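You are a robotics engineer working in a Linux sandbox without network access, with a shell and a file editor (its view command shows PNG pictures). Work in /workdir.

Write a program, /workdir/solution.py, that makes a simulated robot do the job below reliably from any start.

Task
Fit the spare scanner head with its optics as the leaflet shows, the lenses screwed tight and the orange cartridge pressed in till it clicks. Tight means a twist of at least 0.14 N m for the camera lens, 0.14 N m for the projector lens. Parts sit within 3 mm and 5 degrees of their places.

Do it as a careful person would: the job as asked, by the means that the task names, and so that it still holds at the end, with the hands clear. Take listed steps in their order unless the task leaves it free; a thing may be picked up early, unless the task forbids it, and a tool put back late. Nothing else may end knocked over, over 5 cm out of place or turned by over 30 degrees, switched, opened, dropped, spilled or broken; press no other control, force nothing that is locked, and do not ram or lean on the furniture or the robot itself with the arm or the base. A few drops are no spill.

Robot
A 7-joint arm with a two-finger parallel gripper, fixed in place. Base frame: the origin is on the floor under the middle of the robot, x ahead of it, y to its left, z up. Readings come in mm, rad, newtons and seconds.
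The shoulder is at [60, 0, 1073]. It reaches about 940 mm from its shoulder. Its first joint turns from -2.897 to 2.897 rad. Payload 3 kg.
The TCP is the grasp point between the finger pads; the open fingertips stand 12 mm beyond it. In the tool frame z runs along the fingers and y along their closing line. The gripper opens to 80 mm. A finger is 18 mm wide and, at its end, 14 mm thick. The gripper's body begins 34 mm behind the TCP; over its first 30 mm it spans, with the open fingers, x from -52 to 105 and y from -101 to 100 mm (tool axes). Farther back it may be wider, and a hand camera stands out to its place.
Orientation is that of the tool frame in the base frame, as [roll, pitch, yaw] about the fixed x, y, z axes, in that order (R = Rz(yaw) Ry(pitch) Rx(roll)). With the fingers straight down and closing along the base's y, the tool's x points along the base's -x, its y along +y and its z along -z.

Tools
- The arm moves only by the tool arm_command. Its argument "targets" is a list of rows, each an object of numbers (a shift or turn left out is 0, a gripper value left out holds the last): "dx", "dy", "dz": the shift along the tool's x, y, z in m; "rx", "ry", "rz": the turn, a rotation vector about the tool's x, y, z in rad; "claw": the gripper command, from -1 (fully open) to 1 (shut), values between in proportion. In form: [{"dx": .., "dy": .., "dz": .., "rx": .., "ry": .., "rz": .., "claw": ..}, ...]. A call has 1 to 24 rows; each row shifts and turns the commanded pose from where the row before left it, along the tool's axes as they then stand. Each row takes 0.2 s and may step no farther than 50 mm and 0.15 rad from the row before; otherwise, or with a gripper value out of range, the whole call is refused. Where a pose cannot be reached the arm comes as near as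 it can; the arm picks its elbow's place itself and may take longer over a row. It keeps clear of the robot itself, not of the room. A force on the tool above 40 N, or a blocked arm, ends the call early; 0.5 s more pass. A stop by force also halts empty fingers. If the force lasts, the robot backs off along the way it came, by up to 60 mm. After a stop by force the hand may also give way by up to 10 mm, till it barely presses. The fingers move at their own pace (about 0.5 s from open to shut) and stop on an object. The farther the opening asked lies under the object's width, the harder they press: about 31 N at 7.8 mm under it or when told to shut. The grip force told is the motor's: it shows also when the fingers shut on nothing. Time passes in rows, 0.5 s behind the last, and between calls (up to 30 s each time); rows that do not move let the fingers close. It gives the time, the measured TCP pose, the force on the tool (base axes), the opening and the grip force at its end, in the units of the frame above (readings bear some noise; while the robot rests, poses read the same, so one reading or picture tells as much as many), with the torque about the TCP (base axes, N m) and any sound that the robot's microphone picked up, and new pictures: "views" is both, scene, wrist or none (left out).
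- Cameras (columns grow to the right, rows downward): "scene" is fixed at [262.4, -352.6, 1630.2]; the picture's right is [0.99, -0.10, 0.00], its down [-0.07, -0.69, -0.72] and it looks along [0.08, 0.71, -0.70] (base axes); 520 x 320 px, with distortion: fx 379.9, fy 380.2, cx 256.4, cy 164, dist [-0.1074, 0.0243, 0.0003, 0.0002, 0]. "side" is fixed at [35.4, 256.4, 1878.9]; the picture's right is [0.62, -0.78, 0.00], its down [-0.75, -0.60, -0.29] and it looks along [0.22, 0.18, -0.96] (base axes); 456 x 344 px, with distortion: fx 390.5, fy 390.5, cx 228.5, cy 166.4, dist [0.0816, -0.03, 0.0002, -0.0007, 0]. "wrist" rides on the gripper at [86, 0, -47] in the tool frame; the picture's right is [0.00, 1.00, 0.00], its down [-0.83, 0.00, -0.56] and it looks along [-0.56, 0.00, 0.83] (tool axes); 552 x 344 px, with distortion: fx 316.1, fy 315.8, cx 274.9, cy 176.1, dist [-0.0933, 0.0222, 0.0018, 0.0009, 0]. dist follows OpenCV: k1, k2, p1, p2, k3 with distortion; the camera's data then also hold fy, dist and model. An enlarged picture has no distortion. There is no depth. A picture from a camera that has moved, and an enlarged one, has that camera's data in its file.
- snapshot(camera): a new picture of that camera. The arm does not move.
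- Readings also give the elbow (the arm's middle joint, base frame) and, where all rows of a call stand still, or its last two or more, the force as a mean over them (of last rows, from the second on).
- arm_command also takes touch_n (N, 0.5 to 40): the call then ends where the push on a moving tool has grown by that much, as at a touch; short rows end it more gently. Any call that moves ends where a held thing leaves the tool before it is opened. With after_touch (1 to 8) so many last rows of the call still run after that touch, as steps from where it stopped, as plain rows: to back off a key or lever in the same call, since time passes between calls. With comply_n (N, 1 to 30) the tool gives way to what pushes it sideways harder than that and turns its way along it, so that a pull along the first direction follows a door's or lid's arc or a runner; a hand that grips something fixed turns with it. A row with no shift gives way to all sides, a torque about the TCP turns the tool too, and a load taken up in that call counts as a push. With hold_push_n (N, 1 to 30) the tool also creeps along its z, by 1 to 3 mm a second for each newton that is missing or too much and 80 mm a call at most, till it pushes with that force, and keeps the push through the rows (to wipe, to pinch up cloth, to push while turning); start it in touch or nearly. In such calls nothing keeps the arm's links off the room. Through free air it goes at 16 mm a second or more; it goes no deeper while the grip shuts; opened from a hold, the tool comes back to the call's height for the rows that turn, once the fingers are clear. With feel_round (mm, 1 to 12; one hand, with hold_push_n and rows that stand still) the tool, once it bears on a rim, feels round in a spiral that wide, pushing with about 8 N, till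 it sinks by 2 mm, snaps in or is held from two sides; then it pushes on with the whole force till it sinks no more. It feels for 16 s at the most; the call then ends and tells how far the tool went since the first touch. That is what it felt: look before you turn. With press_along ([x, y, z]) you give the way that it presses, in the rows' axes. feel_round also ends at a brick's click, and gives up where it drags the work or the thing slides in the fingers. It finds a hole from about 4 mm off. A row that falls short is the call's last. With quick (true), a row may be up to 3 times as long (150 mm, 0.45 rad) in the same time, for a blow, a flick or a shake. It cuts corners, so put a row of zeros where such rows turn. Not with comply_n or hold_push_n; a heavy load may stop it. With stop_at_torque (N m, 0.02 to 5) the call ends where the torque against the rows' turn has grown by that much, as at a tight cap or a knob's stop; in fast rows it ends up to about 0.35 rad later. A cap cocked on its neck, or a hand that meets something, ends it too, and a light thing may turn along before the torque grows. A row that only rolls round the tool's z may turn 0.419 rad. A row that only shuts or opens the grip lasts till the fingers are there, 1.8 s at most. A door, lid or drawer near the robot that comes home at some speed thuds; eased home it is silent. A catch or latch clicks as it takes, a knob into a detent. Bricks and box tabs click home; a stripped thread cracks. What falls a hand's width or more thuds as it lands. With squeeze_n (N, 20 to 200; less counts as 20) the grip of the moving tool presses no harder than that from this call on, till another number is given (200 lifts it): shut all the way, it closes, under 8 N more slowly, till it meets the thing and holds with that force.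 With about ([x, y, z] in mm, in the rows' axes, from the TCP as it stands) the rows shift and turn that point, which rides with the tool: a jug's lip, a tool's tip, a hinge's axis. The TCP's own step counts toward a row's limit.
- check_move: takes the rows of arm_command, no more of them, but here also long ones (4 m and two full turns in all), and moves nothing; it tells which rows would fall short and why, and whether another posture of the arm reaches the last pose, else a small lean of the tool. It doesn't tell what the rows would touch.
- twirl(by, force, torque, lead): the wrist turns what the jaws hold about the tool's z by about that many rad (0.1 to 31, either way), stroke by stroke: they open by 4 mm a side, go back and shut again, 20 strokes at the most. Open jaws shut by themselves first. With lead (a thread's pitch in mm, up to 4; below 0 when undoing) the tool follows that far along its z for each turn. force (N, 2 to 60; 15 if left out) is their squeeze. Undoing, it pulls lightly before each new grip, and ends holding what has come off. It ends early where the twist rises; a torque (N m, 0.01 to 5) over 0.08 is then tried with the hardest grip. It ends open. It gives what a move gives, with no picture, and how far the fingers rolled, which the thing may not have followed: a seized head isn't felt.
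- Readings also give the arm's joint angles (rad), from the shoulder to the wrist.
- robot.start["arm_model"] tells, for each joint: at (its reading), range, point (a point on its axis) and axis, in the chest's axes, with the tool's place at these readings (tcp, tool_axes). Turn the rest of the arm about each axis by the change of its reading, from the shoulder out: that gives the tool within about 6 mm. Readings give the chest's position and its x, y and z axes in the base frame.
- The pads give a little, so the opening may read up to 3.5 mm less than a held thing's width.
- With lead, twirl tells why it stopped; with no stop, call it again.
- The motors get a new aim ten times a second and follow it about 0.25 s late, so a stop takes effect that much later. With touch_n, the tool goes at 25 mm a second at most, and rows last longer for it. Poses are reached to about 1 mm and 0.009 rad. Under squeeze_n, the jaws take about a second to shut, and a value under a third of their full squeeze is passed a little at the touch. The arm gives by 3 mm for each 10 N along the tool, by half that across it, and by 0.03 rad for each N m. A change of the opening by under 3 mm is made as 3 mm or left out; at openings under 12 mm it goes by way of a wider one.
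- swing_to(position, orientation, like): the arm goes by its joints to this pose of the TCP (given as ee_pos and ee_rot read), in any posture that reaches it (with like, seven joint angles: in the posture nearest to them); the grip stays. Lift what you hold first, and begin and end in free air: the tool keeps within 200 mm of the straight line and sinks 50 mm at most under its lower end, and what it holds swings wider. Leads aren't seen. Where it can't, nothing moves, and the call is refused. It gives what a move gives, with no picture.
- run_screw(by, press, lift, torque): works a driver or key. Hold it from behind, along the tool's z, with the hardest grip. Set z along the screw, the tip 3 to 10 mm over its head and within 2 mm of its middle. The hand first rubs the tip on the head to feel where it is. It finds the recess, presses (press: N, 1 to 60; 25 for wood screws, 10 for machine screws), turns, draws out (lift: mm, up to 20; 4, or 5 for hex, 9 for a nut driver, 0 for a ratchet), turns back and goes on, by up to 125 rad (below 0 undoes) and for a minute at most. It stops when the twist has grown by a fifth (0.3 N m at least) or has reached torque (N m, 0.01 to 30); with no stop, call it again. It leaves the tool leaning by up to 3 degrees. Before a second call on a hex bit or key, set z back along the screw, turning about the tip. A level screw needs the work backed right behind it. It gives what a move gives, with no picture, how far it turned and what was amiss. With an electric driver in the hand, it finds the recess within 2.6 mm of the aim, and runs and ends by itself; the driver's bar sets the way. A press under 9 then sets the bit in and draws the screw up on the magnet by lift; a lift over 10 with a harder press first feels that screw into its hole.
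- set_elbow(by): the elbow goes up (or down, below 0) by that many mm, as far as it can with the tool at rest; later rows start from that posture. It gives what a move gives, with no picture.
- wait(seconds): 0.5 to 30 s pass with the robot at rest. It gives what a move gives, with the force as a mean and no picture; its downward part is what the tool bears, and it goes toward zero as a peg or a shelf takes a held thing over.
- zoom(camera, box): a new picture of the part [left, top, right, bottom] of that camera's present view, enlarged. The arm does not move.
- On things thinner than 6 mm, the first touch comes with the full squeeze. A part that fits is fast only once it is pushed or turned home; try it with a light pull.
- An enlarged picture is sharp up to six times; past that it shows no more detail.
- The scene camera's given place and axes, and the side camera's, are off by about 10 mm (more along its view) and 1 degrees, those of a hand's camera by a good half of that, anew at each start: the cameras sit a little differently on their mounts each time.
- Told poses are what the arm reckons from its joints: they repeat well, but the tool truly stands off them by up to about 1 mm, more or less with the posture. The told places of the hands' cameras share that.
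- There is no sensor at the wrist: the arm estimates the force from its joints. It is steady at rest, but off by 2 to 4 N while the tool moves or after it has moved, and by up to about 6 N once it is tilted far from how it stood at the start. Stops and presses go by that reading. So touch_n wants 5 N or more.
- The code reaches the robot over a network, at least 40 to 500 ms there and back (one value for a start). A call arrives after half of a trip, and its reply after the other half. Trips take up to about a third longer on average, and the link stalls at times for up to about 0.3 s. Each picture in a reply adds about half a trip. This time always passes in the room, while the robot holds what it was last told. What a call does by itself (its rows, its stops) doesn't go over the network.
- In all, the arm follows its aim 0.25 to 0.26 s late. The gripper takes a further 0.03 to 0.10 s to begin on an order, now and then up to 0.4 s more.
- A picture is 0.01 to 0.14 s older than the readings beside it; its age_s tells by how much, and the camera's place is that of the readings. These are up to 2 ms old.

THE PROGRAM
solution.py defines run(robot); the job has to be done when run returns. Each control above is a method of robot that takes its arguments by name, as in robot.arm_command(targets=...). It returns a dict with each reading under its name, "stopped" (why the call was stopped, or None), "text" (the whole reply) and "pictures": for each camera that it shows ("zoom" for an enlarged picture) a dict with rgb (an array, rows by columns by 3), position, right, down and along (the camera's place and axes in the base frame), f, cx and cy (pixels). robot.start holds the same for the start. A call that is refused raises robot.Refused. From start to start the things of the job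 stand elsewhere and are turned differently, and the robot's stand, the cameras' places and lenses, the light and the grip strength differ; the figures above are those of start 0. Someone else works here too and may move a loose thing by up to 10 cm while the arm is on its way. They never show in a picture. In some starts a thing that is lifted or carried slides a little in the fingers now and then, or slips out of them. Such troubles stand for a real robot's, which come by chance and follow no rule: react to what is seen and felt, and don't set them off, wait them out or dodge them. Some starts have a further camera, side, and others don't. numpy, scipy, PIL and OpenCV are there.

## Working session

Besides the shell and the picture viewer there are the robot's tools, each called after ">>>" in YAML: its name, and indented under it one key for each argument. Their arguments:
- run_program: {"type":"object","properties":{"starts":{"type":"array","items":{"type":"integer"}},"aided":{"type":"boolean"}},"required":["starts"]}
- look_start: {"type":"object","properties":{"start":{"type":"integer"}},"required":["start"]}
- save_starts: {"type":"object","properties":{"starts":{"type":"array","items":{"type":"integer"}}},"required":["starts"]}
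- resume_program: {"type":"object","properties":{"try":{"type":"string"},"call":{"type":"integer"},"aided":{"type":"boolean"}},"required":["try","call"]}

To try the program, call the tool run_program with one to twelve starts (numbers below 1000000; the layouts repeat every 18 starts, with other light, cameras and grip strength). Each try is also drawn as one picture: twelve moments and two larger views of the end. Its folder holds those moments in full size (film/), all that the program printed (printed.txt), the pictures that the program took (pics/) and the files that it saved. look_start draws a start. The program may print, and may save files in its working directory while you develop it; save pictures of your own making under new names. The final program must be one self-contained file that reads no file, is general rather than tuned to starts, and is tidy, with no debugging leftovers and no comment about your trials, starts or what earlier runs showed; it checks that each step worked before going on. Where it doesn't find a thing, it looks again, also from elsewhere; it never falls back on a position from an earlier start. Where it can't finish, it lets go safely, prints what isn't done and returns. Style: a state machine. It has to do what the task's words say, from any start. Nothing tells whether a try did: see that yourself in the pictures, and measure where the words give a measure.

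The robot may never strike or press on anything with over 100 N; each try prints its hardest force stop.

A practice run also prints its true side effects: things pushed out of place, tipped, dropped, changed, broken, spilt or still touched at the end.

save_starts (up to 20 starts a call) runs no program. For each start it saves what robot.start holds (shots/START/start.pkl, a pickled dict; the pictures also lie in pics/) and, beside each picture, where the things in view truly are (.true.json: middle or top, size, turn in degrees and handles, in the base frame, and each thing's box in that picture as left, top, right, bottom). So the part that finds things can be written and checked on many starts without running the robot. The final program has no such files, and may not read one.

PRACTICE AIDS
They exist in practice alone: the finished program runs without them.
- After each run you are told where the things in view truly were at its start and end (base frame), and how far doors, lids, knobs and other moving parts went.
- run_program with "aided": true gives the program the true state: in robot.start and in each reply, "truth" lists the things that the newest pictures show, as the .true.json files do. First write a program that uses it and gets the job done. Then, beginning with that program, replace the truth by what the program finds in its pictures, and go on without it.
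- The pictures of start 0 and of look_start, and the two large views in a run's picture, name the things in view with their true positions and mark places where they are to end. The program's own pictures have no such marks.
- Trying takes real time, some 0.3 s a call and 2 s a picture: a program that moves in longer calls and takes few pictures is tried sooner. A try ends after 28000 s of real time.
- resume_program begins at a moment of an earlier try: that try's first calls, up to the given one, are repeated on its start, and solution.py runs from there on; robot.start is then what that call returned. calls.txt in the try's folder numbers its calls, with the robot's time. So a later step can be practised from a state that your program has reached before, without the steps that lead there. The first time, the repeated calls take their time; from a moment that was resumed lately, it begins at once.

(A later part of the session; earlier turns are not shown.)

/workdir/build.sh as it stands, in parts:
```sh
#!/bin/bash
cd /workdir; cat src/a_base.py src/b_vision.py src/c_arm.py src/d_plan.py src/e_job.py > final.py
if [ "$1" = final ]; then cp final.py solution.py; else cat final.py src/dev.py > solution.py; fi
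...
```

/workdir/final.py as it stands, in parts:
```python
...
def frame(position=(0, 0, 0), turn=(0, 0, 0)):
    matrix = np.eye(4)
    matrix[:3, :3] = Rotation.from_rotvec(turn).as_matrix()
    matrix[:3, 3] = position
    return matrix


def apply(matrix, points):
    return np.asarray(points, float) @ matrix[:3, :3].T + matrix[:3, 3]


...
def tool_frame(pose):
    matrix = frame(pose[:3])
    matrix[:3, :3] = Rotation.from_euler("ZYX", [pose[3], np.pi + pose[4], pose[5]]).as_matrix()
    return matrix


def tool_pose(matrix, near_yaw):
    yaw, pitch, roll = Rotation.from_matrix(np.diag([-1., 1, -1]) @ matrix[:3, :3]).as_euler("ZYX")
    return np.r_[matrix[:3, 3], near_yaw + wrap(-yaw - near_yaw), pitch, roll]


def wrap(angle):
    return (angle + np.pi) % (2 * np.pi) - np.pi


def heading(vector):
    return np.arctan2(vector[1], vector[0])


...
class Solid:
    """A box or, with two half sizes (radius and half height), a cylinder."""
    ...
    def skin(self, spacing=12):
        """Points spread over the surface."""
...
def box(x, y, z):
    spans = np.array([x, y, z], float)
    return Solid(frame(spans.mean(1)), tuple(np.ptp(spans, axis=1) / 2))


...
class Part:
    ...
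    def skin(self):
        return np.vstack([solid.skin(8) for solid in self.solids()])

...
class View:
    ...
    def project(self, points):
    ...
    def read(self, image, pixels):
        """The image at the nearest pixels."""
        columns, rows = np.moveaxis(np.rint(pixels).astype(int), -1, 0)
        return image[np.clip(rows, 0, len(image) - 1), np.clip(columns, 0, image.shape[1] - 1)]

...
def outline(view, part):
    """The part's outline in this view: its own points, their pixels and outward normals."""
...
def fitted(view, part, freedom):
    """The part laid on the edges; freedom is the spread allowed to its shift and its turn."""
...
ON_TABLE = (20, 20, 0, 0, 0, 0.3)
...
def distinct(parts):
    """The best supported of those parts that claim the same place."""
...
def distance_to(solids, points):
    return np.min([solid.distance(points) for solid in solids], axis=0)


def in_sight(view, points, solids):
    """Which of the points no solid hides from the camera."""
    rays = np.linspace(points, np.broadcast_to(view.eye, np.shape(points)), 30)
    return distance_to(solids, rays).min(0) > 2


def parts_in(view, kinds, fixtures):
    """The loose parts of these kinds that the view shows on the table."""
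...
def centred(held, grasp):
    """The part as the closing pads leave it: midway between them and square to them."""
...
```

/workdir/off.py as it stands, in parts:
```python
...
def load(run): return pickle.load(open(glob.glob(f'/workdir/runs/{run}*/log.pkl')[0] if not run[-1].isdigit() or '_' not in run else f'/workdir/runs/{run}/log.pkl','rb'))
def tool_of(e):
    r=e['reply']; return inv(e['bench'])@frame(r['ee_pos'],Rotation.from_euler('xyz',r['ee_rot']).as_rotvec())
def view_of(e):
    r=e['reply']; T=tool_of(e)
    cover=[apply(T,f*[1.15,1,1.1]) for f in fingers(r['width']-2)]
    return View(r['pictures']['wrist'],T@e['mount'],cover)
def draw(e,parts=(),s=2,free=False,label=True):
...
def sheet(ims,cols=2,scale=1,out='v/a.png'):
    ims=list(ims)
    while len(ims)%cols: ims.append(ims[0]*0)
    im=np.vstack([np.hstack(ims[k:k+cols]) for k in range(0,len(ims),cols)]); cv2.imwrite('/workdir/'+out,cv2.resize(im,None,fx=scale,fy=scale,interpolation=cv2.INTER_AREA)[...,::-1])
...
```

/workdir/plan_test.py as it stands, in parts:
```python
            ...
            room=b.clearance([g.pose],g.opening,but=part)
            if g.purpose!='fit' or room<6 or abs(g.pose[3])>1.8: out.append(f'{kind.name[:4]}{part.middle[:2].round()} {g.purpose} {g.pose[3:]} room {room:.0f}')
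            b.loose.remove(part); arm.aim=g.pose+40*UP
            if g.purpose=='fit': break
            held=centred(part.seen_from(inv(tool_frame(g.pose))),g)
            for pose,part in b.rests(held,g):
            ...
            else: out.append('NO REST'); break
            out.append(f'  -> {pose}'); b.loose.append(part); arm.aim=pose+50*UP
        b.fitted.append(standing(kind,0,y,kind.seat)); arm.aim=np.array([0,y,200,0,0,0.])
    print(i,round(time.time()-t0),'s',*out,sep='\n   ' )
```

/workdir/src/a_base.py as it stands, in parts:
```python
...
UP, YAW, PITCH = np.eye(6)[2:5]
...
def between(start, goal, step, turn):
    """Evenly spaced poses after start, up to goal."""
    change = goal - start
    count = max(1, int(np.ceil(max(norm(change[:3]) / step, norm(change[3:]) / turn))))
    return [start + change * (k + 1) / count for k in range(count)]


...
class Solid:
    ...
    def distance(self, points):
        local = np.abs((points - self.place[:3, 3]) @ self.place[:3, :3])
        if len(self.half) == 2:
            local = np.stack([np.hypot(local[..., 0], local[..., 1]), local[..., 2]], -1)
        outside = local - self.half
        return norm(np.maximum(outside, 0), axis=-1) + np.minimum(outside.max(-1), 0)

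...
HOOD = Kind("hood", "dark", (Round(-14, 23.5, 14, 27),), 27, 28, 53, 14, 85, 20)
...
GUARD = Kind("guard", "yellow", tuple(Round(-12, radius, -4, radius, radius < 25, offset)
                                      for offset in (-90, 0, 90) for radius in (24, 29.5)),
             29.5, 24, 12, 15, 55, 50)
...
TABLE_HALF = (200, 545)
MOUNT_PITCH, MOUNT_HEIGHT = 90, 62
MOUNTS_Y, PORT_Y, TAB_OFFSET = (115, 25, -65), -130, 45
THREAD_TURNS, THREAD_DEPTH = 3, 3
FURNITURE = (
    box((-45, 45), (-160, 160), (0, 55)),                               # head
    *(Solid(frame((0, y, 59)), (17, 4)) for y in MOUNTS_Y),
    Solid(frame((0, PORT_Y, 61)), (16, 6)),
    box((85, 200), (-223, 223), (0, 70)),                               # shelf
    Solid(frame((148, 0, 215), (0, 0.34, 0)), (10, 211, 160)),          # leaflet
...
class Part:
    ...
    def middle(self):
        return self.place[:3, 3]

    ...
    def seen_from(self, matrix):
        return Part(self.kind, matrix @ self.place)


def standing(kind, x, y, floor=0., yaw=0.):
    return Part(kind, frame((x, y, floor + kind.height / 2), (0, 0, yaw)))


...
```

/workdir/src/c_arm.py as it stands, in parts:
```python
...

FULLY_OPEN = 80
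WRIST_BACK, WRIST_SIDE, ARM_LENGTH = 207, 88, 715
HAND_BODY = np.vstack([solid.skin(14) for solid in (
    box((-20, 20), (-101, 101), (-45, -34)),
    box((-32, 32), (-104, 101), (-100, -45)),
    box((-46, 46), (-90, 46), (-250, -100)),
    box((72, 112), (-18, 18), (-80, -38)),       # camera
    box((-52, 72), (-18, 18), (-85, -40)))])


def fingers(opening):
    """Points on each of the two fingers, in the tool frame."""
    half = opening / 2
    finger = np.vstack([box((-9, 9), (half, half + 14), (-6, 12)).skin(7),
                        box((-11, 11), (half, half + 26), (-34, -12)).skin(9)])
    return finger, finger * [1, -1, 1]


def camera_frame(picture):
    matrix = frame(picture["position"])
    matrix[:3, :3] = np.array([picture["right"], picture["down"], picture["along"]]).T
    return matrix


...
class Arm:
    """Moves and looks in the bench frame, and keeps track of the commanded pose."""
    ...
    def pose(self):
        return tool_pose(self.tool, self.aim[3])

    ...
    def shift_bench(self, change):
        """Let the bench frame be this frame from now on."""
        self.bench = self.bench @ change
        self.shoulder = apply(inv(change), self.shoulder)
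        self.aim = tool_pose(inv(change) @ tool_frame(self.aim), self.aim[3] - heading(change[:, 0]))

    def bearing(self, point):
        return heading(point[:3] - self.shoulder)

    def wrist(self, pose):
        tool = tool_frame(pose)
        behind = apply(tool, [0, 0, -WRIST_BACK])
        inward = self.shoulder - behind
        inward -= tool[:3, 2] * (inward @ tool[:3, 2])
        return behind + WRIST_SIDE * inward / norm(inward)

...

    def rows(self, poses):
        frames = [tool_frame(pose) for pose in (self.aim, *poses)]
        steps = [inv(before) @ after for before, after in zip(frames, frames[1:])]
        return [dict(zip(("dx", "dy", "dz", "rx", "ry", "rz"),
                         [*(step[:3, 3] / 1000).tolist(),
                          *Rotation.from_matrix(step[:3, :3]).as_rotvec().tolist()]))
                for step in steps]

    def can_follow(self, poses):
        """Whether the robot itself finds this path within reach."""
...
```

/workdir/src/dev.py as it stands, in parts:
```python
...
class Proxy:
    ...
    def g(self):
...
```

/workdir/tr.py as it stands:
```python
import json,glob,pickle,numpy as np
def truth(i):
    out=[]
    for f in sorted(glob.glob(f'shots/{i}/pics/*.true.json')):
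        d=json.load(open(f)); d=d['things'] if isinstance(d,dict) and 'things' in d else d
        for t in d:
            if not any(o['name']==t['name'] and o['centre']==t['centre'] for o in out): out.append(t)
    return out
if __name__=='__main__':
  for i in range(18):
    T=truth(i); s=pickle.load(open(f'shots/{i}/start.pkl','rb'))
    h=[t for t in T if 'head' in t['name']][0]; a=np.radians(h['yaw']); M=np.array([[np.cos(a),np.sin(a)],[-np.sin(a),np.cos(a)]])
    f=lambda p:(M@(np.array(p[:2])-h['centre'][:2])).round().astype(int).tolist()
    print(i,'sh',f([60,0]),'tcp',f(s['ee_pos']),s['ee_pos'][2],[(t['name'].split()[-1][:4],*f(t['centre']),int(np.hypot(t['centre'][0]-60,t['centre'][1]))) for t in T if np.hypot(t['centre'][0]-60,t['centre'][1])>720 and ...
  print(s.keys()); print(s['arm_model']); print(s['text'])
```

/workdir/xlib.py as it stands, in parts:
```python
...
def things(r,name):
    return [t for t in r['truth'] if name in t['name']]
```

```bash
cd /workdir && cat > t2.py <<'E'
from off import *
L=load(sys.argv[1])
for e in L[int(sys.argv[2]):]:
    if e['state'] in sys.argv[3:]:
        r=e['reply']; print(e['n'],e['state'],e['step'],tool_pose(tool_of(e),e['yaw']).round(1),np.array(r['joint angles']),r['elbow'])
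E
python3 t2.py 014_start4 0 sight survey | awk 'NR<4 || NR%2==0'; sed -n '/== choose step 10/,$p' runs/014_start4/trace.txt | sed -n 18,42p | cut -c1-200
```

```text
24 survey 0 [-105.5 -299.7  270.    -0.     0.1   -0. ] [ 0.59 -0.16 -0.23  2.38 -0.11  1.05 -0.35] [94.9, 0.8, 1398.0]
28 survey 0 [-105.2    1.1  270.     0.     0.1   -0. ] [ 0.86 -0.24  0.16  2.47  0.08  1.06  0.19] [52.0, 12.1, 1399.0]
32 survey 0 [-105.   299.8  270.3   -0.     0.1    0. ] [1.17 0.2  0.4  1.96 0.03 1.1  0.76] [84.9, 140.0, 1367.1]
36 sight 0 [-185.9  167.   116.8    0.     0.    -0. ] [ 1.06  0.07  0.42  2.66 -0.07  0.42  0.75] [79.1, 101.9, 1382.0]
72 survey 2 [-104.3 -300.7  268.7    0.     0.1    0. ] [ 0.35 -0.15  0.01  2.38 -0.07  1.04 -0.39] [92.0, 12.9, 1397.9]
80 survey 2 [-103.9  299.9  270.6    0.     0.1   -0. ] [ 0.9   0.24  0.68  1.96 -0.05  1.1   0.81] [104.1, 140.1, 1365.1]
105 sight 3 [-33.  269.2 138.2  -0.3   0.    0. ] [ 0.96  0.49  0.51  2.   -0.35  0.74  1.2 ] [148.0, 197.0, 1318.0]
231 sight 5 [-59.8 326.1 138.5  -0.    0.   -0. ] [ 0.98  0.57  0.61  1.92 -0.45  0.79  1.06] [146.9, 215.1, 1303.0]
313 sight 6 [-149.5 -199.6  121.9    1.6    0.     0. ] [ 0.05 -0.08  0.51  2.82  0.1   0.39 -1.89] [105.0, 42.0, 1393.9]
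347 sight 8 [  36.5 -259.8  120.6    0.7    0.    -0. ] [-0.02  0.43  0.53  2.15 -0.36  0.65 -0.78] [258.2, 37.0, 1330.2]
381 sight 10 [ -93.1 -223.   111.    -0.3   -0.3   -0.2] [ 0.41  0.12  0.24  2.68  1.17  0.08 -1.02] [160.0, 64.9, 1377.0]
425 sight 10 [ -82.1 -219.   111.9   -1.2   -0.3   -0.1] [ 0.46  0.34  0.34  2.33  2.16 -0.4  -1.09] [207.8, 103.9, 1345.1]
457 sight 10 [ -67.6 -241.   111.6   -1.1   -0.    -0.2] [ 0.01  0.53  0.53  2.    2.85 -0.57 -2.1 ] [281.1, 45.3, 1309.0]
501 sight 10 [ -82.8 -220.   112.2   -1.2   -0.3   -0.2] [ 0.49  0.33  0.3   2.32  2.2  -0.38 -1.13] [206.0, 104.9, 1346.0]
545 sight 10 [ -82.7 -219.   112.7   -1.2   -0.3   -0.1] [ 0.35  0.35  0.46  2.36  2.06 -0.42 -0.98] [213.1, 95.2, 1345.1]
581 sight 10 [ -86.7 -282.8  132.7   -0.     0.    -0. ] [ 0.2   0.1   0.18  2.54 -0.03  0.5  -0.37] [167.8, 37.1, 1379.0]
  #387 check every row is in reach
  #388 t638 n7 [-59.8 -239.7 61.3 | -1.202 -0.298 -0.150] F[-0.2, 0.6, 0.5] Tz-0.05 w22.7 q7 -1.06   
  #389 t639 n1 [-60.1 -239.7 53.7 | -1.198 -0.297 -0.150] F[0.1, 1.0, -0.1] Tz0.08 w22.7 q7 -1.03   
  #390 t640 n1 [-60.2 -240.0 53.6 | -1.198 -0.297 -0.150] F[0.3, 0.9, 0.1] Tz0.05 w22.7 q7 -1.03 {'views': 'wrist'}  
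      truth drying cartridge [ -65.8 -225.5   41.9] 85 in tool [18.26 -0.96  6.62]
  #391 t644 n9 [-59.8 -240.1 21.3 | -1.198 -0.297 -0.150] F[0.3, 1.4, 2.4] Tz-0.17 w22.7 q7 -1.03 {'touch_n': 8} row 9: the force on the tool changed by as much as was asked; th 
  #392 t645 n1 [-59.8 -240.0 21.2 | -1.198 -0.297 -0.150] F[-0.2, 1.5, 1.3] Tz-0.18 w39.7 q7 -1.03   
  #393 t646 n3 [-59.6 -239.7 71.6 | -1.197 -0.302 -0.148] F[0.2, 0.3, 0.3] Tz-0.11 w39.7 q7 -1.10   
== choose step 10 cpu 30
  #394 check would fall short: row 4, 5, 6 (row 4: joint 6, 7 at its end (1 is at the shoulder); short by 8.0 mm and 0.646 rad; another posture of the arm reaches the last pose)
  #395 check would fall short: row 4, 5, 6 (row 4: joint 6, 7 at its end (1 is at the shoulder); short by 8.0 mm and 0.646 rad; another posture of the arm reaches the last pose)
  #396 check would fall short: row 2, 3 (row 2: joint 5, 6 at its end (1 is at the shoulder); short by 2.0 mm and 0.14 rad; another posture of the arm reaches the last pose)
  #397 check would fall short: row 2, 3 (row 2: joint 5, 6 at its end (1 is at the shoulder); short by 2.0 mm and 0.14 rad; another posture of the arm reaches the last pose)
  #398 check would fall short: row 3, 4, 5, 6 (row 3: joint 5, 6 at its end (1 is at the shoulder); short by 2.0 mm and 0.192 rad; another posture of the arm reaches the last pose)
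  #399 check would fall short: row 3, 4, 5, 6 (row 3: joint 5, 6 at its end (1 is at the shoulder); short by 2.0 mm and 0.192 rad; another posture of the arm reaches the last pose)
  #400 check every row is in reach
  #401 t650 n1 [-59.4 -239.9 112.9 | -1.199 -0.306 -0.149] F[0.5, -1.0, 0.3] Tz-0.02 w39.7 q7 -1.26   
  #402 t651 n1 [-82.2 -219.6 112.3 | -1.198 -0.302 -0.151] F[1.2, -0.6, 0.4] Tz0.05 w39.7 q7 -1.14   
== sight step 10 cpu 30
  #403 t652 n1 [-82.2 -219.6 111.9 | -1.198 -0.302 -0.151] F[1.0, -0.8, 0.3] Tz0.08 w39.7 q7 -1.14 {'views': 'wrist'}  
      truth drying cartridge [ -63.6 -224.7    9.9] 85 
   target cartridge [ -61.19 -225.26   11.  ] [ 0.41 -0.91  0.08] 0.98 Grasp(pose=array([ -55.47, -237.99,   21.41,   -1.15,   -0.3 ,   -0.15]), width=24, purpose='shift')
== take step 10 cpu 31
  #404 t654 n2 [-64.6 -230.7 53.0 | -1.151 -0.296 -0.150] F[-1.5, -0.8, 1.1] Tz-0.11 w39.7 q7 -1.00   
  #405 t656 n7 [-55.9 -238.0 21.5 | -1.151 -0.300 -0.150] F[-0.6, 1.5, 2.1] Tz-0.07 w39.7 q7 -0.96 {'touch_n': 10}  
```

```bash
cd /workdir && cp -r src src_v1 && python3 - <<'E'
import re
p='src/c_arm.py'; s=open(p).read()
a=s.index('FULLY_OPEN = 80'); b=s.index('def camera_frame')
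s=s[:a]+'''FULLY_OPEN = 80
UPPER_ARM, FOREARM, FOREARM_DIP, WRIST_BACK, WRIST_SIDE = 326.6, 392.8, 0.21, 207, 88
HAND_BODY = np.vstack([solid.skin(14) for solid in (
    box((-19, 19), (-101, 101), (-100, -34)),
    box((-26, 26), (-70, 70), (-100, -55)),
    box((-32, 32), (-45, 45), (-110, -75)),
    Solid(frame((0, 0, -180)), (46, 70)),
    box((-33, 33), (-90, -40), (-210, -120)),
    box((72, 108), (-16, 16), (-78, -37)),       # camera
    box((-52, 72), (-12, 12), (-85, -40)))])


def fingers(opening):
    """Points on each of the two fingers, in the tool frame."""
    finger = np.array([[x * (9 + 1.5 * up), opening / 2 + y * (14 + 12 * up), 12 - 46 * up]
                       for x, y, up in product((-1, 0, 1), (0, 0.5, 1), np.linspace(0, 1, 8))])
    return finger, finger * [1, -1, 1]


'''+s[b:]
a=s.index('    def wrist(self, pose)'); b=s.index('    def rows(self')
s=s[:a]+'''    def posture(self, pose):
        """With the elbow up: the wrist's place, and its bend in and across the plane of the arm."""
        tool = tool_frame(pose)
        wrist = behind = apply(tool, [0, 0, -WRIST_BACK])
        for _ in range(3):
            reach = wrist - self.shoulder
            plane = frame(turn=(0, 0, heading(reach)))[:3, :3]
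            ahead, across, up = tool[:3, 2] @ plane
            cosine = (reach @ reach + FOREARM ** 2 - UPPER_ARM ** 2) / (2 * norm(reach) * FOREARM)
            slope = np.arcsin(reach[2] / norm(reach)) - np.arccos(min(cosine, 1)) - FOREARM_DIP
            bend = wrap(slope - np.arctan2(up, ahead))
            slope += max(0.2 - bend, 0)
            forearm = plane @ [np.cos(slope), 0, np.sin(slope)]
            inward = tool[:3, 2] * (forearm @ tool[:3, 2]) - forearm
            wrist = behind + WRIST_SIDE * inward / norm(inward)
        return wrist, bend, across

    def reaches(self, pose, spare=0):
        """Whether the arm takes this pose without stretching out or flipping its wrist."""
        wrist, bend, across = self.posture(pose)
        last_joint = self.bearing(pose) - pose[3]
        last_joint -= wrap(heading(apply(inv(tool_frame(pose)), wrist)) + last_joint)
        return (norm(wrist - self.shoulder) < UPPER_ARM + FOREARM - 4 - spare
                and (bend > 0.12 + spare / 200 or (abs(across) < 0.08 and bend > spare / 50 - 0.4))
                and abs(last_joint + 0.785) < 2.78 - spare / 100)

'''+s[b:]
open(p,'w').write(s)
E
cat > t3.py <<'E'
from off import *
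class F:
    def __init__(s,st): s.start=st
for run in sys.argv[1:]:
    L=load(run); i=int(run.split('start')[1])%18
    arm=Arm(F(pickle.load(open(f'shots/{i}/start.pkl','rb')))); arm.shift_bench(L[-1]['bench'])
    out=[]
    for e in L[12:]:
        r=e['reply']; pose=tool_pose(tool_of(e),e['yaw']); w,b,a=arm.posture(pose); q=r['joint angles']
        lj=arm.bearing(pose)-pose[3]; lj-=wrap(heading(apply(inv(tool_frame(pose)),w))+lj)
        out.append([b,a,q[4],q[5],lj,q[6],arm.reaches(pose),q[2]])
    out=np.array(out); print(run,len(out),'unreach',(out[:,6]==0).sum(),'q7 err',np.percentile(out[:,4]-out[:,5],[0,5,50,95,100]),'q6 err',np.percentile(out[:,0]-out[:,3],[0,5,50,95,100]),'q3',out[:,7].min(),out[:,7].max()); print(out[out[:,6]==0][:3])
E
python3 t3.py 014_start0 014_start3 014_start4 014_start7
```

```text
014_start0 65 unreach 3 q7 err [-0.67 -0.58 -0.23  0.15  1.08] q6 err [-0.7  -0.23 -0.05  0.    0.01] q3 -1.136 1.096
[[ 0.1   0.28  1.15  0.3  -1.81 -1.97  0.    0.1 ]
 [ 0.31 -0.36  0.34  0.31  2.06  1.18  0.   -1.14]
 [ 0.11 -0.34  0.45  0.1   2.17  1.1   0.   -0.69]]
014_start3 58 unreach 1 q7 err [-1.01 -0.73  0.04  0.3   0.74] q6 err [-1.5  -0.27 -0.04  0.    0.  ] q3 -2.487 -0.15
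[[-0.24 -0.8  -1.9   1.26 -0.92 -0.56  0.   -2.49]]
014_start4 79 unreach 24 q7 err [-1.85 -0.37 -0.08  2.58  2.77] q6 err [-2.19 -0.18 -0.01  0.39  0.85] q3 -0.321 0.836
[[-0.04  0.14  1.17  0.08 -0.56 -1.02  0.    0.24]
 [-0.25  0.14  1.87 -0.01 -0.54 -1.78  0.    0.27]
 [-0.16 -0.13  2.12 -0.26  1.41 -1.03  0.    0.03]]
014_start7 57 unreach 3 q7 err [-0.07 -0.04  0.06  0.26  1.15] q6 err [-0.22 -0.02  0.    0.    0.  ] q3 -1.281 0.099
[[ 0.36 -0.34 -0.45  0.39  2.17  1.95  0.   -0.41]
 [ 0.33 -0.36  0.42  0.34  2.21  1.28  0.   -1.28]
 [ 0.09 -0.36  0.53  0.1   2.34  1.19  0.   -0.74]]
```

```bash
cd /workdir && cat > t4.py <<'E'
from off import *
class F:
    def __init__(s,st): s.start=st
for run in sys.argv[1:]:
    L=load(run); i=int(run.split('start')[1])%18
    arm=Arm(F(pickle.load(open(f'shots/{i}/start.pkl','rb')))); arm.shift_bench(L[-1]['bench'])
    out=[]
    for e in L:
        r=e['reply']; T=inv(arm.bench)@frame(r['ee_pos'],Rotation.from_euler('xyz',r['ee_rot']).as_rotvec()); pose=tool_pose(T,e['yaw']); w,b,a=arm.posture(pose)
        el=apply(inv(arm.bench),r['elbow'])-arm.shoulder; u=(w-arm.shoulder); u/=norm(u); side=np.cross([0,0,1],u); side/=norm(side); up=np.cross(u,side)
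        out.append(f"{np.arctan2(el@side,el@up):.1f}")
    print(run,' '.join(out))
E
python3 t4.py 014_start0 014_start3 014_start4 014_start7;  python3 t2.py 014_start3 0 sight survey set_down | tail -22
```

```text
014_start0 0.2 -0.0 -0.1 -0.2 -0.2 -0.1 -0.0 -0.1 -0.1 0.0 0.1 -0.1 -0.4 -0.4 -0.2 -0.1 -0.4 -0.4 -0.2 -0.1 -0.4 0.0 0.1 -0.1 -0.5 -0.5 -0.6 -0.5 -0.5 -0.3 -0.2 -0.2 -0.4 -0.5 -0.3 -0.5 -0.5 -0.5 -0.2 -0.4 -0.5 -0.5 -0.1 -0.0 -0.2 -0.3 -0.4 -0.5 -0.4 -0.3 -0.6 -0.6 -0.6 -0.3 -0.4 -0.3 -0.2 -0.2 -0.3 -0.2 -0.1 -0.3 -0.3 -0.1 -0.1 -0.0 0.0 0.1 -0.0 0.6 0.6 0.2 0.0 0.1 0.0 0.0 0.1
014_start3 -0.2 -0.0 0.1 0.1 0.2 0.2 -0.0 0.1 0.1 0.1 -0.3 -0.0 0.2 0.2 0.1 0.1 0.1 0.2 0.2 0.1 0.2 0.3 0.2 0.2 0.2 0.2 0.1 0.0 0.1 0.1 0.0 0.0 0.1 0.1 0.0 0.1 0.2 0.2 0.1 -0.2 0.3 -0.4 -0.3 0.3 0.4 0.3 0.1 -0.5 -0.5 -0.4 -0.2 -0.7 -0.7 -0.4 -0.3 -0.7 -0.2 -0.3 -0.1 -0.7 -0.8 -0.8 -0.8 -0.9 -0.4 -0.7 -0.7 -0.7 -0.7 -0.5
014_start4 0.1 -0.0 -0.1 -0.1 -0.1 -0.1 -0.0 -0.1 -0.0 -0.0 0.0 -0.1 -0.0 -0.1 -0.1 -0.1 -0.1 -0.2 -0.1 -0.1 0.0 0.1 -0.2 -0.5 -0.5 -0.1 -0.1 -0.3 -0.3 -0.4 -0.2 -0.4 -0.5 -0.3 -0.1 -0.4 -0.4 -0.3 -0.1 -0.0 -0.2 -0.1 0.0 -0.1 -0.2 -0.2 -0.1 -0.2 -0.3 -0.2 -0.2 -0.3 -0.2 -0.1 -0.1 -0.2 -0.1 -0.0 0.0 -0.1 0.2 0.1 0.3 0.2 0.1 0.4 0.2 0.1 -0.3 -0.3 -0.3 0.1 0.3 0.2 0.1 0.4 0.2 0.1 0.4 0.4 0.1 0.4 0.3 0.1 0.1 0.0 -0.0 -0.1 -0.1 -0.0 0.2
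014_start7 -0.0 0.0 -0.0 -0.0 0.0 0.0 0.0 0.1 0.1 0.0 -0.0 -0.0 0.1 0.1 0.0 0.0 -0.1 -0.1 0.0 0.0 0.1 0.2 0.2 0.1 0.1 0.1 0.1 0.0 0.1 -0.0 0.0 0.0 0.0 0.0 0.0 0.0 0.1 0.1 0.1 0.0 0.1 0.1 -0.0 -0.0 0.0 0.0 0.0 0.1 0.0 0.0 0.1 0.2 0.1 0.1 0.2 0.2 0.1 0.1 0.0 0.1 0.0 0.6 0.6 0.2 0.0 0.1 0.2 0.1 -0.1
32 survey 0 [-104.   299.8  270.3   -0.     0.2   -0. ] [ 0.96 -0.1  -0.38  2.32  0.06  1.04  0.55] [111.1, 19.0, 1394.9]
36 sight 0 [  2.  331.2 117.5   0.    0.    0. ] [ 0.91  0.43 -0.37  2.13  0.26  0.63  0.37] [206.9, 140.9, 1328.0]
55 sight 1 [-35.  436.3 117.1  -0.    0.   -0. ] [ 0.98  0.49 -0.27  2.    0.21  0.67  0.59] [200.0, 171.0, 1314.0]
76 sight 2 [ 82.6 311.8  98.3   2.4   0.7   0. ] [ 0.89  0.62 -0.35  1.94 -0.89  0.64 -1.05] [238.0, 171.9, 1286.1]
85 set_down 2 [  0.1 320.   55.2   2.4   0.7   0. ] [ 1.01  0.59 -0.37  2.12 -0.98  0.6  -0.83] [214.0, 187.0, 1292.0]
92 sight 2 [ -0.3 320.7 117.6  -0.    0.   -0. ] [ 0.92  0.42 -0.38  2.15  0.27  0.62  0.35] [205.0, 138.1, 1330.9]
113 sight 3 [-161.6  360.5  137.9   -0.     0.     0. ] [ 0.94  0.11 -0.15  2.52  0.03  0.52  0.76] [137.9, 84.8, 1379.2]
172 sight 4 [-90.8 230.7 138.8  -0.   -0.    0. ] [ 0.76  0.06 -0.29  2.59  0.03  0.5   0.44] [148.0, 49.8, 1384.0]
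233 sight 5 [-106.4  454.6  138.8   -0.     0.     0. ] [ 1.18  0.37 -0.35  2.15  0.2   0.66  0.69] [156.9, 160.8, 1339.9]
294 sight 6 [-131.3   57.5  122.3    1.7    0.     0. ] [ 1.08 -0.18 -1.11  2.84 -0.42  0.41 -1.36] [114.9, -54.0, 1390.0]
311 sight 7 [-104.7 -213.9  121.     0.     0.    -0. ] [ 0.51  0.29 -1.02  2.52  0.49  0.53 -0.93] [208.1, 3.0, 1363.9]
328 sight 8 [ -76.7 -340.5  119.8    0.     0.     0. ] [ 1.51 -0.57 -2.25  2.15 -0.68  0.73 -0.29] [112.0, -216.9, 1310.8]
345 sight 9 [  18.6 -264.1  120.3    0.6    0.     0. ] [ 1.67 -0.74 -2.15  2.02 -0.84  0.86 -0.6 ] [154.0, -238.0, 1276.0]
364 sight 10 [  90.8 -302.7  110.9   -1.1    0.3   -0.2] [ 1.94 -0.93 -2.36  1.53 -0.37  1.08  0.76] [219.0, -248.0, 1214.0]
373 survey 10 [-104.6 -301.2  269.9    0.     0.2    0. ] [ 1.04 -0.18 -1.69  2.18 -0.31  1.09 -0.48] [96.8, -99.0, 1382.0]
377 survey 10 [-104.3    0.2  270.6   -0.     0.2   -0. ] [ 0.7  -0.45 -0.76  2.54 -0.33  1.11  0.19] [34.1, -96.2, 1383.9]
381 survey 10 [-104.8  300.   271.    -0.     0.1   -0. ] [ 1.02 -0.11 -0.44  2.33  0.04  1.03  0.56] [111.2, 15.9, 1395.2]
385 sight 10 [ -13.  -256.4  110.4    0.5   -0.3   -0.2] [ 1.49 -0.74 -2.12  2.17 -0.49  0.64 -0.86] [110.0, -250.9, 1276.0]
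394 set_down 10 [   0.5 -240.    54.     0.9   -0.3   -0.2] [ 1.62 -0.91 -2.2   2.03 -0.61  0.76 -1.16] [141.0, -276.0, 1228.0]
401 sight 10 [ -24.  -266.2  106.1    0.9   -0.4    0. ] [ 1.39 -0.83 -2.07  2.18 -0.59  0.64 -1.23] [83.9, -267.9, 1258.1]
410 set_down 10 [ -30.6 -320.1   64.3    1.5    1.    -0. ] [ 2.06 -0.71 -2.49  2.15 -1.9   1.26 -0.56] [225.1, -201.9, 1268.9]
417 sight 10 [ -30.7 -323.4  133.8    0.     0.     0. ] [ 1.49 -0.71 -2.1   2.05 -0.83  0.87 -0.13] [112.0, -243.1, 1285.0]
```

```bash
cd /workdir && python3 - <<'E'
p='src/c_arm.py'; s=open(p).read()
a=s.index('    def reaches(self'); b=s.index('    def rows(self')
s=s[:a]+'''    def reaches(self, pose, ease=0.):
        """Whether the arm takes this pose, with ease (rad) to spare in its wrist."""
        wrist, bend, across = self.posture(pose)
        last_joint = self.bearing(pose) - pose[3]
        last_joint -= wrap(heading(apply(inv(tool_frame(pose)), wrist)) + last_joint)
        return (norm(wrist - self.shoulder) < UPPER_ARM + FOREARM - 4 - 60 * max(ease, 0)
                and (bend > 0.12 + ease / 2 or (abs(across) < 0.08 and bend > ease - 0.4))
                and abs(last_joint + 0.785) < 2.78 - ease)

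'''+s[b:]
open(p,'w').write(s)
E
cat > src/d_plan.py <<'E'


# ---------------------------------------------------------------- planning

HOVER = 95
LEAN_TO_PICK, TURN_TO_STAND = -0.38, 1.42
HOOD_WALL, HOOD_FLARE = 3.5, 0.125
YAWS = np.arange(-27, 44) / 10
HALF_TURNS = np.arange(-2, 3) * np.pi


@dataclass
class Grasp:
    pose: np.ndarray
    width: float
    purpose: str            # "fit" the part, "stand" it up, or only "shift" it to a better place
    spare: float = 16       # how much wider than the part the fingers come down
    skew: tuple = (0, 0)    # the yaw and roll by which the closing pads turn the part

    @property
    def opening(self):
        return min(self.width + self.spare, FULLY_OPEN)

    @property
    def square(self):
        """The pose that would take the part without turning it."""
        return self.pose - [0, 0, 0, self.skew[0], 0, self.skew[1]]

    def backed(self, distance):
        return np.r_[apply(tool_frame(self.pose), [0, 0, -distance]), self.pose[3:]]


def grip_at(point, tips, yaw, pitch=0., roll=0., width=0.):
    """The pose over point with the lowest corner of the fingers at the height tips."""
    drop = 12 * np.cos(pitch) + 9 * abs(np.sin(pitch)) + (width / 2 + 20) * abs(np.sin(roll))
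    return np.array([point[0], point[1], tips + drop, yaw, pitch, roll])


def guard_grasps(part):
    tips = part.middle[2] - GUARD.height / 2 + GUARD.tips
    tabs = apply(part.place, [[0, -TAB_OFFSET, 0], [0, TAB_OFFSET, 0]])
    yaws = heading(part.place[:, 0]) + HALF_TURNS
    yield [Grasp(grip_at(tab, tips, yaw + np.pi / 2), GUARD.width, "fit")
           for tab, yaw in product(tabs, yaws)]
    for leans in ((0,), (-0.3, 0.3, 0.6)):
        yield [Grasp(grip_at(tab, tips, yaw, lean), TAB_LENGTH, "shift")
               for tab, yaw, lean in product(tabs, yaws, leans)]
    yield [Grasp(grip_at(tab, tips, yaw + np.pi / 2, lean), GUARD.width, "shift")
           for tab, yaw, lean in product(tabs, yaws, (-0.3, 0, 0.3))]


def upright_grasps(part):
    kind = part.kind
    tips = part.middle[2] - kind.height / 2 + kind.tips
    for leans in ((0,), (-0.2, 0.2), (-0.38, 0.4), (0.55, 0.7), (0.85, 1)):
        yield [Grasp(grip_at(part.middle, tips, yaw, lean), kind.width,
                     "shift" if lean else "fit", spare)
               for yaw, lean, spare in product(YAWS, leans, (16, 8))]
    if kind is HOOD:
        for roll in (HOOD_FLARE, 0.3, 0.45):
            yield [Grasp(grip_at(part.middle + side * 25 * np.array([-np.sin(yaw), np.cos(yaw), 0]),
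                                 tips - 6, yaw, lean, side * roll), HOOD_WALL, "shift",
                         skew=(0, side * (roll - HOOD_FLARE)))
                   for yaw, lean, side in product(YAWS, (-0.38, -0.2, 0, 0.3), (-1, 1))]


def lying_grasps(part):
    kind = part.kind
    yaws, width = heading(-part.axis) + HALF_TURNS, 2 * kind.radius
    tips = max(part.middle[2] - 10, 2.5)
    ends = [part.middle + side * part.axis * (kind.height / 2 - 5) for side in (1, 0, -1)]
    yield [Grasp(grip_at(ends[0], tips, yaw, LEAN_TO_PICK), width, "stand") for yaw in yaws[::2]]
    for leans, skews in (((0, -0.3, 0.3), (0,)), ((0, -0.38), (-0.5, -0.25, 0.25, 0.5)),
                         ((0.4, 0.6, 0.8), (-0.5, -0.25, 0, 0.25, 0.5))):
        yield [Grasp(grip_at(end, tips, yaw + skew, lean, roll, width), width, "shift",
                     16 + 20 * abs(skew), (skew, roll))
               for end, yaw, lean, skew, roll in product(ends, yaws, leans, skews, (-0.15, 0, 0.15))]
        yield [Grasp(grip_at(part.middle, tips, yaw + np.pi / 2 + skew / 2, lean), kind.height,
                     "shift", 16, (skew / 2, 0)) for yaw, lean, skew in product(yaws, leans, skews)]


def grasp_choices(part):
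    """Groups of grasps of the part, the most useful group first."""
    if part.kind is GUARD:
        return guard_grasps(part)
    return upright_grasps(part) if part.upright else lying_grasps(part)


class Bench:
    """What stands where, and the ways for the hand among these things."""

    def __init__(self, arm):
        self.arm = arm
        self.loose, self.fitted = [], []

    def fixtures(self):
        return [*FURNITURE, *(solid for part in self.fitted for solid in part.solids())]

    def obstacles(self, but=None):
        return self.fixtures() + [solid for part in self.loose if part is not but
                                  for solid in part.solids()]

    def note(self, view, kinds):
        """Bring the loose parts up to date with this view."""
        found = parts_in(view, kinds, self.fixtures())
        for part in self.loose:
            pixels = outline(view, part)[1]
            plain = (view.read(view.free, pixels).all()
                     and in_sight(view, part.skin()[::9] + [0, 0, 4], self.obstacles(part)).all())
            if not (plain and fitted(view, part, ON_TABLE).support < 0.5):
                found.append(Part(part.kind, part.place, 0.5))
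        self.loose = distinct(found)

    def clearance(self, poses, opening, held=None, but=None):
        """The least gap between the hand, with what it holds, and the things around."""
        shape = np.vstack([HAND_BODY, *fingers(opening), *([held.skin()] if held else [])])
        solids, least = self.obstacles(but), np.inf
        for pose in poses:
            points = apply(tool_frame(pose), shape)
            near = [solid for solid in solids if solid.distance(pose[:3]) < 150] + list(FURNITURE[-2:])
            least = min(least, distance_to(near, points).min(), points[:, 2].min() + 8,
                        distance_to(solids, self.arm.posture(pose)[0]) - 65)
            if least < 0:
                break
        return least

    def grasps(self, part):
        """The grasps of the part that are in reach and leave room, the best first."""
        doubtful = []
        for group in grasp_choices(part):
            rated = []
            for grasp in group:
                way = [grasp.pose, grasp.backed(30), grasp.backed(HOVER)]
                if all(self.arm.reaches(pose, -0.6) for pose in way[::2]):
                    room = self.clearance(way, grasp.opening, but=part)
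                    easy = all(self.arm.reaches(pose) for pose in way[::2])
                    handy = np.pi / 2 if part.kind is GUARD and grasp.purpose == "fit" else 0
                    merit = min(room, 9) + min(grasp.spare, 16) / 3 - abs(grasp.pose[3] - handy)
                    if room > 1:
                        (rated if easy and room >= 4 else doubtful).append((merit, grasp))
            yield from [grasp for _, grasp in sorted(rated, key=lambda entry: -entry[0])[:4]]
        yield from [grasp for _, grasp in sorted(doubtful, key=lambda entry: -entry[0])[:30]]

    def routes(self, goal, opening, held=None):
        """Clear ways from the arm's pose to goal, the lowest and shortest first."""
        start = self.arm.aim
        margin = min(14, self.clearance([start, goal], opening, held) - 1)
        for rise, lane in product((0, 20, 45, 80, 130), (None, -20, -110, -250)):
            level = max(start[2], goal[2]) + rise
            way = [np.r_[pose[:2], level, pose[3:]] for pose in (start, goal)]
            if lane is not None:
                way[1:1] = [np.r_[min(pose[0], lane), pose[1:]] for pose in way]
            way = [pose for before, pose in zip((start, *way), (*way, goal))
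                   if np.abs(pose - before).max() > 1e-6]
            poses = [pose for before, after in zip((start, *way), way)
                     for pose in between(before, after, 25, 0.2)]
            if all(self.arm.reaches(pose, -0.6) for pose in poses[:-1]) and all(
                    self.clearance([pose], opening, held) >= margin for pose in poses):
                yield way

    def way_to(self, goal, opening, held=None, then=()):
        """A clear way to goal that the robot can follow, and on through then; or None."""
        for _, way in zip(range(2), self.routes(np.array(goal, float), opening, held)):
            if self.arm.can_follow([*way, *then]):
                return way
        return None

    def rests(self, held, grasp):
        """Poses that set the held part on free table, from where it can be taken as it should be."""
        here, lean = self.arm.aim, grasp.square[4:] + [TURN_TO_STAND * (grasp.purpose == "stand"), 0]
        spots = product(range(-150, 30, 30), range(-360, 361, 40), YAWS[::3])
        for x, y, yaw in sorted(spots, key=lambda spot: np.hypot(spot[0] - here[0], spot[1] - here[1])
                                + 50 * abs(spot[2] - here[3])):
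            pose = np.array([x, y, 0, yaw, *lean])
            skin = held.seen_from(tool_frame(pose)).skin()
            pose[2] = -skin[:, 2].min()
            if (np.abs(skin[:, :2]).max(0) > np.subtract(TABLE_HALF, 15)).any():
                continue
            part = held.seen_from(tool_frame(pose))
            if part.upright:
                part = standing(part.kind, *part.middle[:2], yaw=heading(part.place[:, 0]))
            if (self.arm.reaches(pose, 0.2) and distance_to(self.obstacles(), part.skin()).min() > 20
                    and self.clearance([pose, pose + 50 * UP], grasp.opening) > 7
                    and self.easy_to_take(part)):
                yield pose, part

    def easy_to_take(self, part):
        return any(abs(grasp.pose[3]) < 2 and self.arm.reaches(grasp.pose, 0.3)
                   and self.clearance([grasp.pose], grasp.opening) > 8
                   for grasp in next(grasp_choices(part)) if grasp.spare >= 16)
E
python3 - <<'E'
p='/workdir/src/a_base.py'; s=open(p).read()
s=s.replace("MOUNTS_Y, PORT_Y, TAB_OFFSET = (115, 25, -65), -130, 45","MOUNTS_Y, PORT_Y = (115, 25, -65), -130\nTAB_OFFSET, TAB_LENGTH = 45, 24")
open(p,'w').write(s)
p='/workdir/plan_test.py'; s=open(p).read()
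s=s.replace("held=centred(part.seen_from(inv(tool_frame(g.pose))),g)","held=part.seen_from(inv(tool_frame(g.square)))")
s=s.replace("""out.append(f'{kind.name[:4]}{part.middle[:2].round()} {g.purpose} {g.pose[3:]} room {room:.0f}')""","""out.append(f'{kind.name[:4]}{part.middle[:2].round()} {g.purpose} {g.pose[3:]} w{g.width:.0f}+{g.spare:.0f} room {room:.0f} {"" if arm.reaches(g.pose) else "HARD"}')""")
s=s.replace("out.append(f'  -> {pose}');","out[-1]+=f' -> {pose[:2]} {pose[3]:.1f}';")
s=s.replace("*out,sep='\\n   ' )","*[o for o in out if 'stand' not in o and ('guar' not in o or 'shift' not in o) or 'HARD' in o],sep='\\n   ' )")
open(p,'w').write(s)
E
python3 - <<'E'
exec(open('/workdir/src/a_base.py').read())
print(tool_frame([0,0,0,0,0,0.3]).round(2))
E
(python3 plan_test.py 0 1 2 3 4 5 6 7 8 > /tmp/a.txt & python3 plan_test.py 9 10 11 12 13 14 15 16 17 > /tmp/b.txt; wait); cat /tmp/a.txt /tmp/b.txt | grep -v '^   s$' | paste -sd' ' | sed 's/ \([0-9]*\)    \([0-9]*\) /\n\1 (\2s)/g'
```

```text
[[-1.    0.    0.    0.  ]
 [ 0.    0.96 -0.3   0.  ]
 [-0.   -0.3  -0.96  0.  ]
 [ 0.    0.    0.    1.  ]]
0    11    filt[ 82. 478.] shift [ 0.  -0.2  0. ] w25+16 room 18  -> [  0. 360.] -0.3    cart[-110. -283.] shift [ 0.28  0.   -0.15] w24+16 room 10  -> [ -90. -280.] -1.2
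1 (15s)   filt[ 29. 211.] shift [-1.  -0.2  0. ] w25+16 room 5  -> [  0. 360.] -0.9    hood[ 127. -276.] shift [-2.4  0.7  0. ] w53+16 room 7  -> [   0. -280.] -2.4    cart[-138. -151.] shift [-0.79  0.   -0.15] w24+16 room 10  -> [-150. -200.] -1.2
2 (13s)   filt[104. 320.] shift [2.6 0.4 0. ] w25+16 room 15  -> [  0. 280.] 2.1    hood[  28. -201.] shift [-2.1  0.4  0. ] w53+16 room 5  -> [   0. -240.] -2.1
3 (12s)   filt[128. 272.] shift [2.4 0.7 0. ] w25+16 room 9  -> [  0. 320.] 2.1    cart[  97. -285.] shift [-1.13  0.3  -0.15] w24+16 room 7  -> [   0. -360.] -0.9
4 (11s)   cart[ -75. -214.] shift [-0.26  0.   -0.15] w24+16 room 10  -> [ -90. -200.] -1.5
5 (12s)   hood[ 115. -265.] shift [ 1.2  -0.38  0.12] w4+16 room 7  -> [   0. -240.] 1.2
6 (13s)   proj[ 91. 304.] shift [-0.2  -0.38  0.  ] w38+16 room 14  -> [  0. 320.] -0.3    hood[ 124. -264.] shift [-1.2  -0.2  -0.45] w4+16 room 2  -> [ -60. -240.] -1.2
7 (18s)   filt[ 82. 264.] shift [-0.7 -0.2  0. ] w25+16 room 6  -> [  0. 360.] -0.6    cart[-172.   22.] shift [-1.57  0.   -0.15] w24+16 room 10  -> [-120. -200.] 1.2
8 (12s)   hood[  99. -379.] shift [ 0.   -0.38  0.  ] w53+16 room 22  -> [   0. -360.] 0.0    cart[-167. -325.] shift [-0.31  0.   -0.15] w24+16 room 10  -> [-120. -320.] -0.3    cart[-107. -324.] shift [-0.3   0.   -0.15] w24+16 room 11  -> [-120. -320.] -0.3    cart[-107. -324.] shift [-0.3   0.   -0.15] w24+16 room 11  -> [-120. -320.] -0.3
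9 (9s)10    10    hood[ 110. -282.] shift [-2.6  0.4  0. ] w53+16 room 6  -> [   0. -280.] -2.7
11 (13s)   filt[ 13. 448.] shift [ 0.  -0.2  0. ] w25+16 room 18  -> [  0. 360.] 0.0    came[134. 262.] shift [2.3 1.  0. ] w38+8 room 3  -> [  0. 280.] 2.4    hood[ 117. -301.] shift [ 0.7 -0.2  0. ] w53+16 room 9  -> [   0. -240.] 0.6
12 (11s)13    12    filt[ 27. 216.] shift [-1.1 -0.2  0. ] w25+16 room 8  -> [  0. 240.] -0.9    guar[-124.  -57.] fit [1.85 0.   0.  ] w12+16 room
6 (s)hood[ 126. -287.] shift [ 0.7  -0.38  0.  ] w53+16 room 5  -> [   0. -280.] 0.6
14 (16s)   filt[ 60. 245.] fit [-1.5  0.   0. ] w25+16 room
5 (s)filt[148. 380.] shift [2.9  0.85 0.  ] w25+16 room 6  -> [-30. 320.] 1.8    hood[  86. -317.] shift [ 0.2  -0.38  0.  ] w53+16 room 14  -> [   0. -320.] 0.3    cart[-84. -36.] shift [0.55 0.   0.15] w24+26 room 6  -> [-150. -120.] -2.1
15 (14s)   proj[139. 311.] shift [-0.5  -0.38  0.  ] w38+16 room 8  -> [  0. 360.] 0.3    cart[ 115. -307.] shift [-1.95  0.8  -0.15] w24+26 room 7  -> [ -60. -360.] -1.8
16 (11s)   cart[ 103. -245.] NONE
17 (10s)   filt[154. 297.] NONE    guar[-143.  -13.] fit [1.54 0.   0.  ] w12+16 room
6 (s)cart[ -89. -253.] shift [ 0.24  0.   -0.15] w24+16 room 10  -> [ -90. -240.] 1.2
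```

```bash
cd /workdir && cat > t5.py <<'E'
from off import *
ims=[]
for run,n in (('014_start3',364),('014_start3',76),('014_start3',24),('014_start3',32)):
    e=[e for e in load(run) if e['n']==n][0]; im=draw(e); v=view_of(e)
    for s in FURNITURE[5:7]:
        c=apply(s.place,np.array(list(product((-1,1),repeat=3)))*s.half)
        for i,j in combinations(range(8),2):
            if bin(i^j).count('1')==1:
                pts=np.linspace(c[i],c[j],60); ok=((pts-v.eye)@v.camera[:3,2]>20)
                for q in v.project(pts[ok]): cv2.circle(im,tuple((q*2).astype(int).tolist()),1,(255,0,0),-1)
    ims.append(im)
sheet(ims,2,0.7)
E
python3 t5.py
```

```text
(no output)
```

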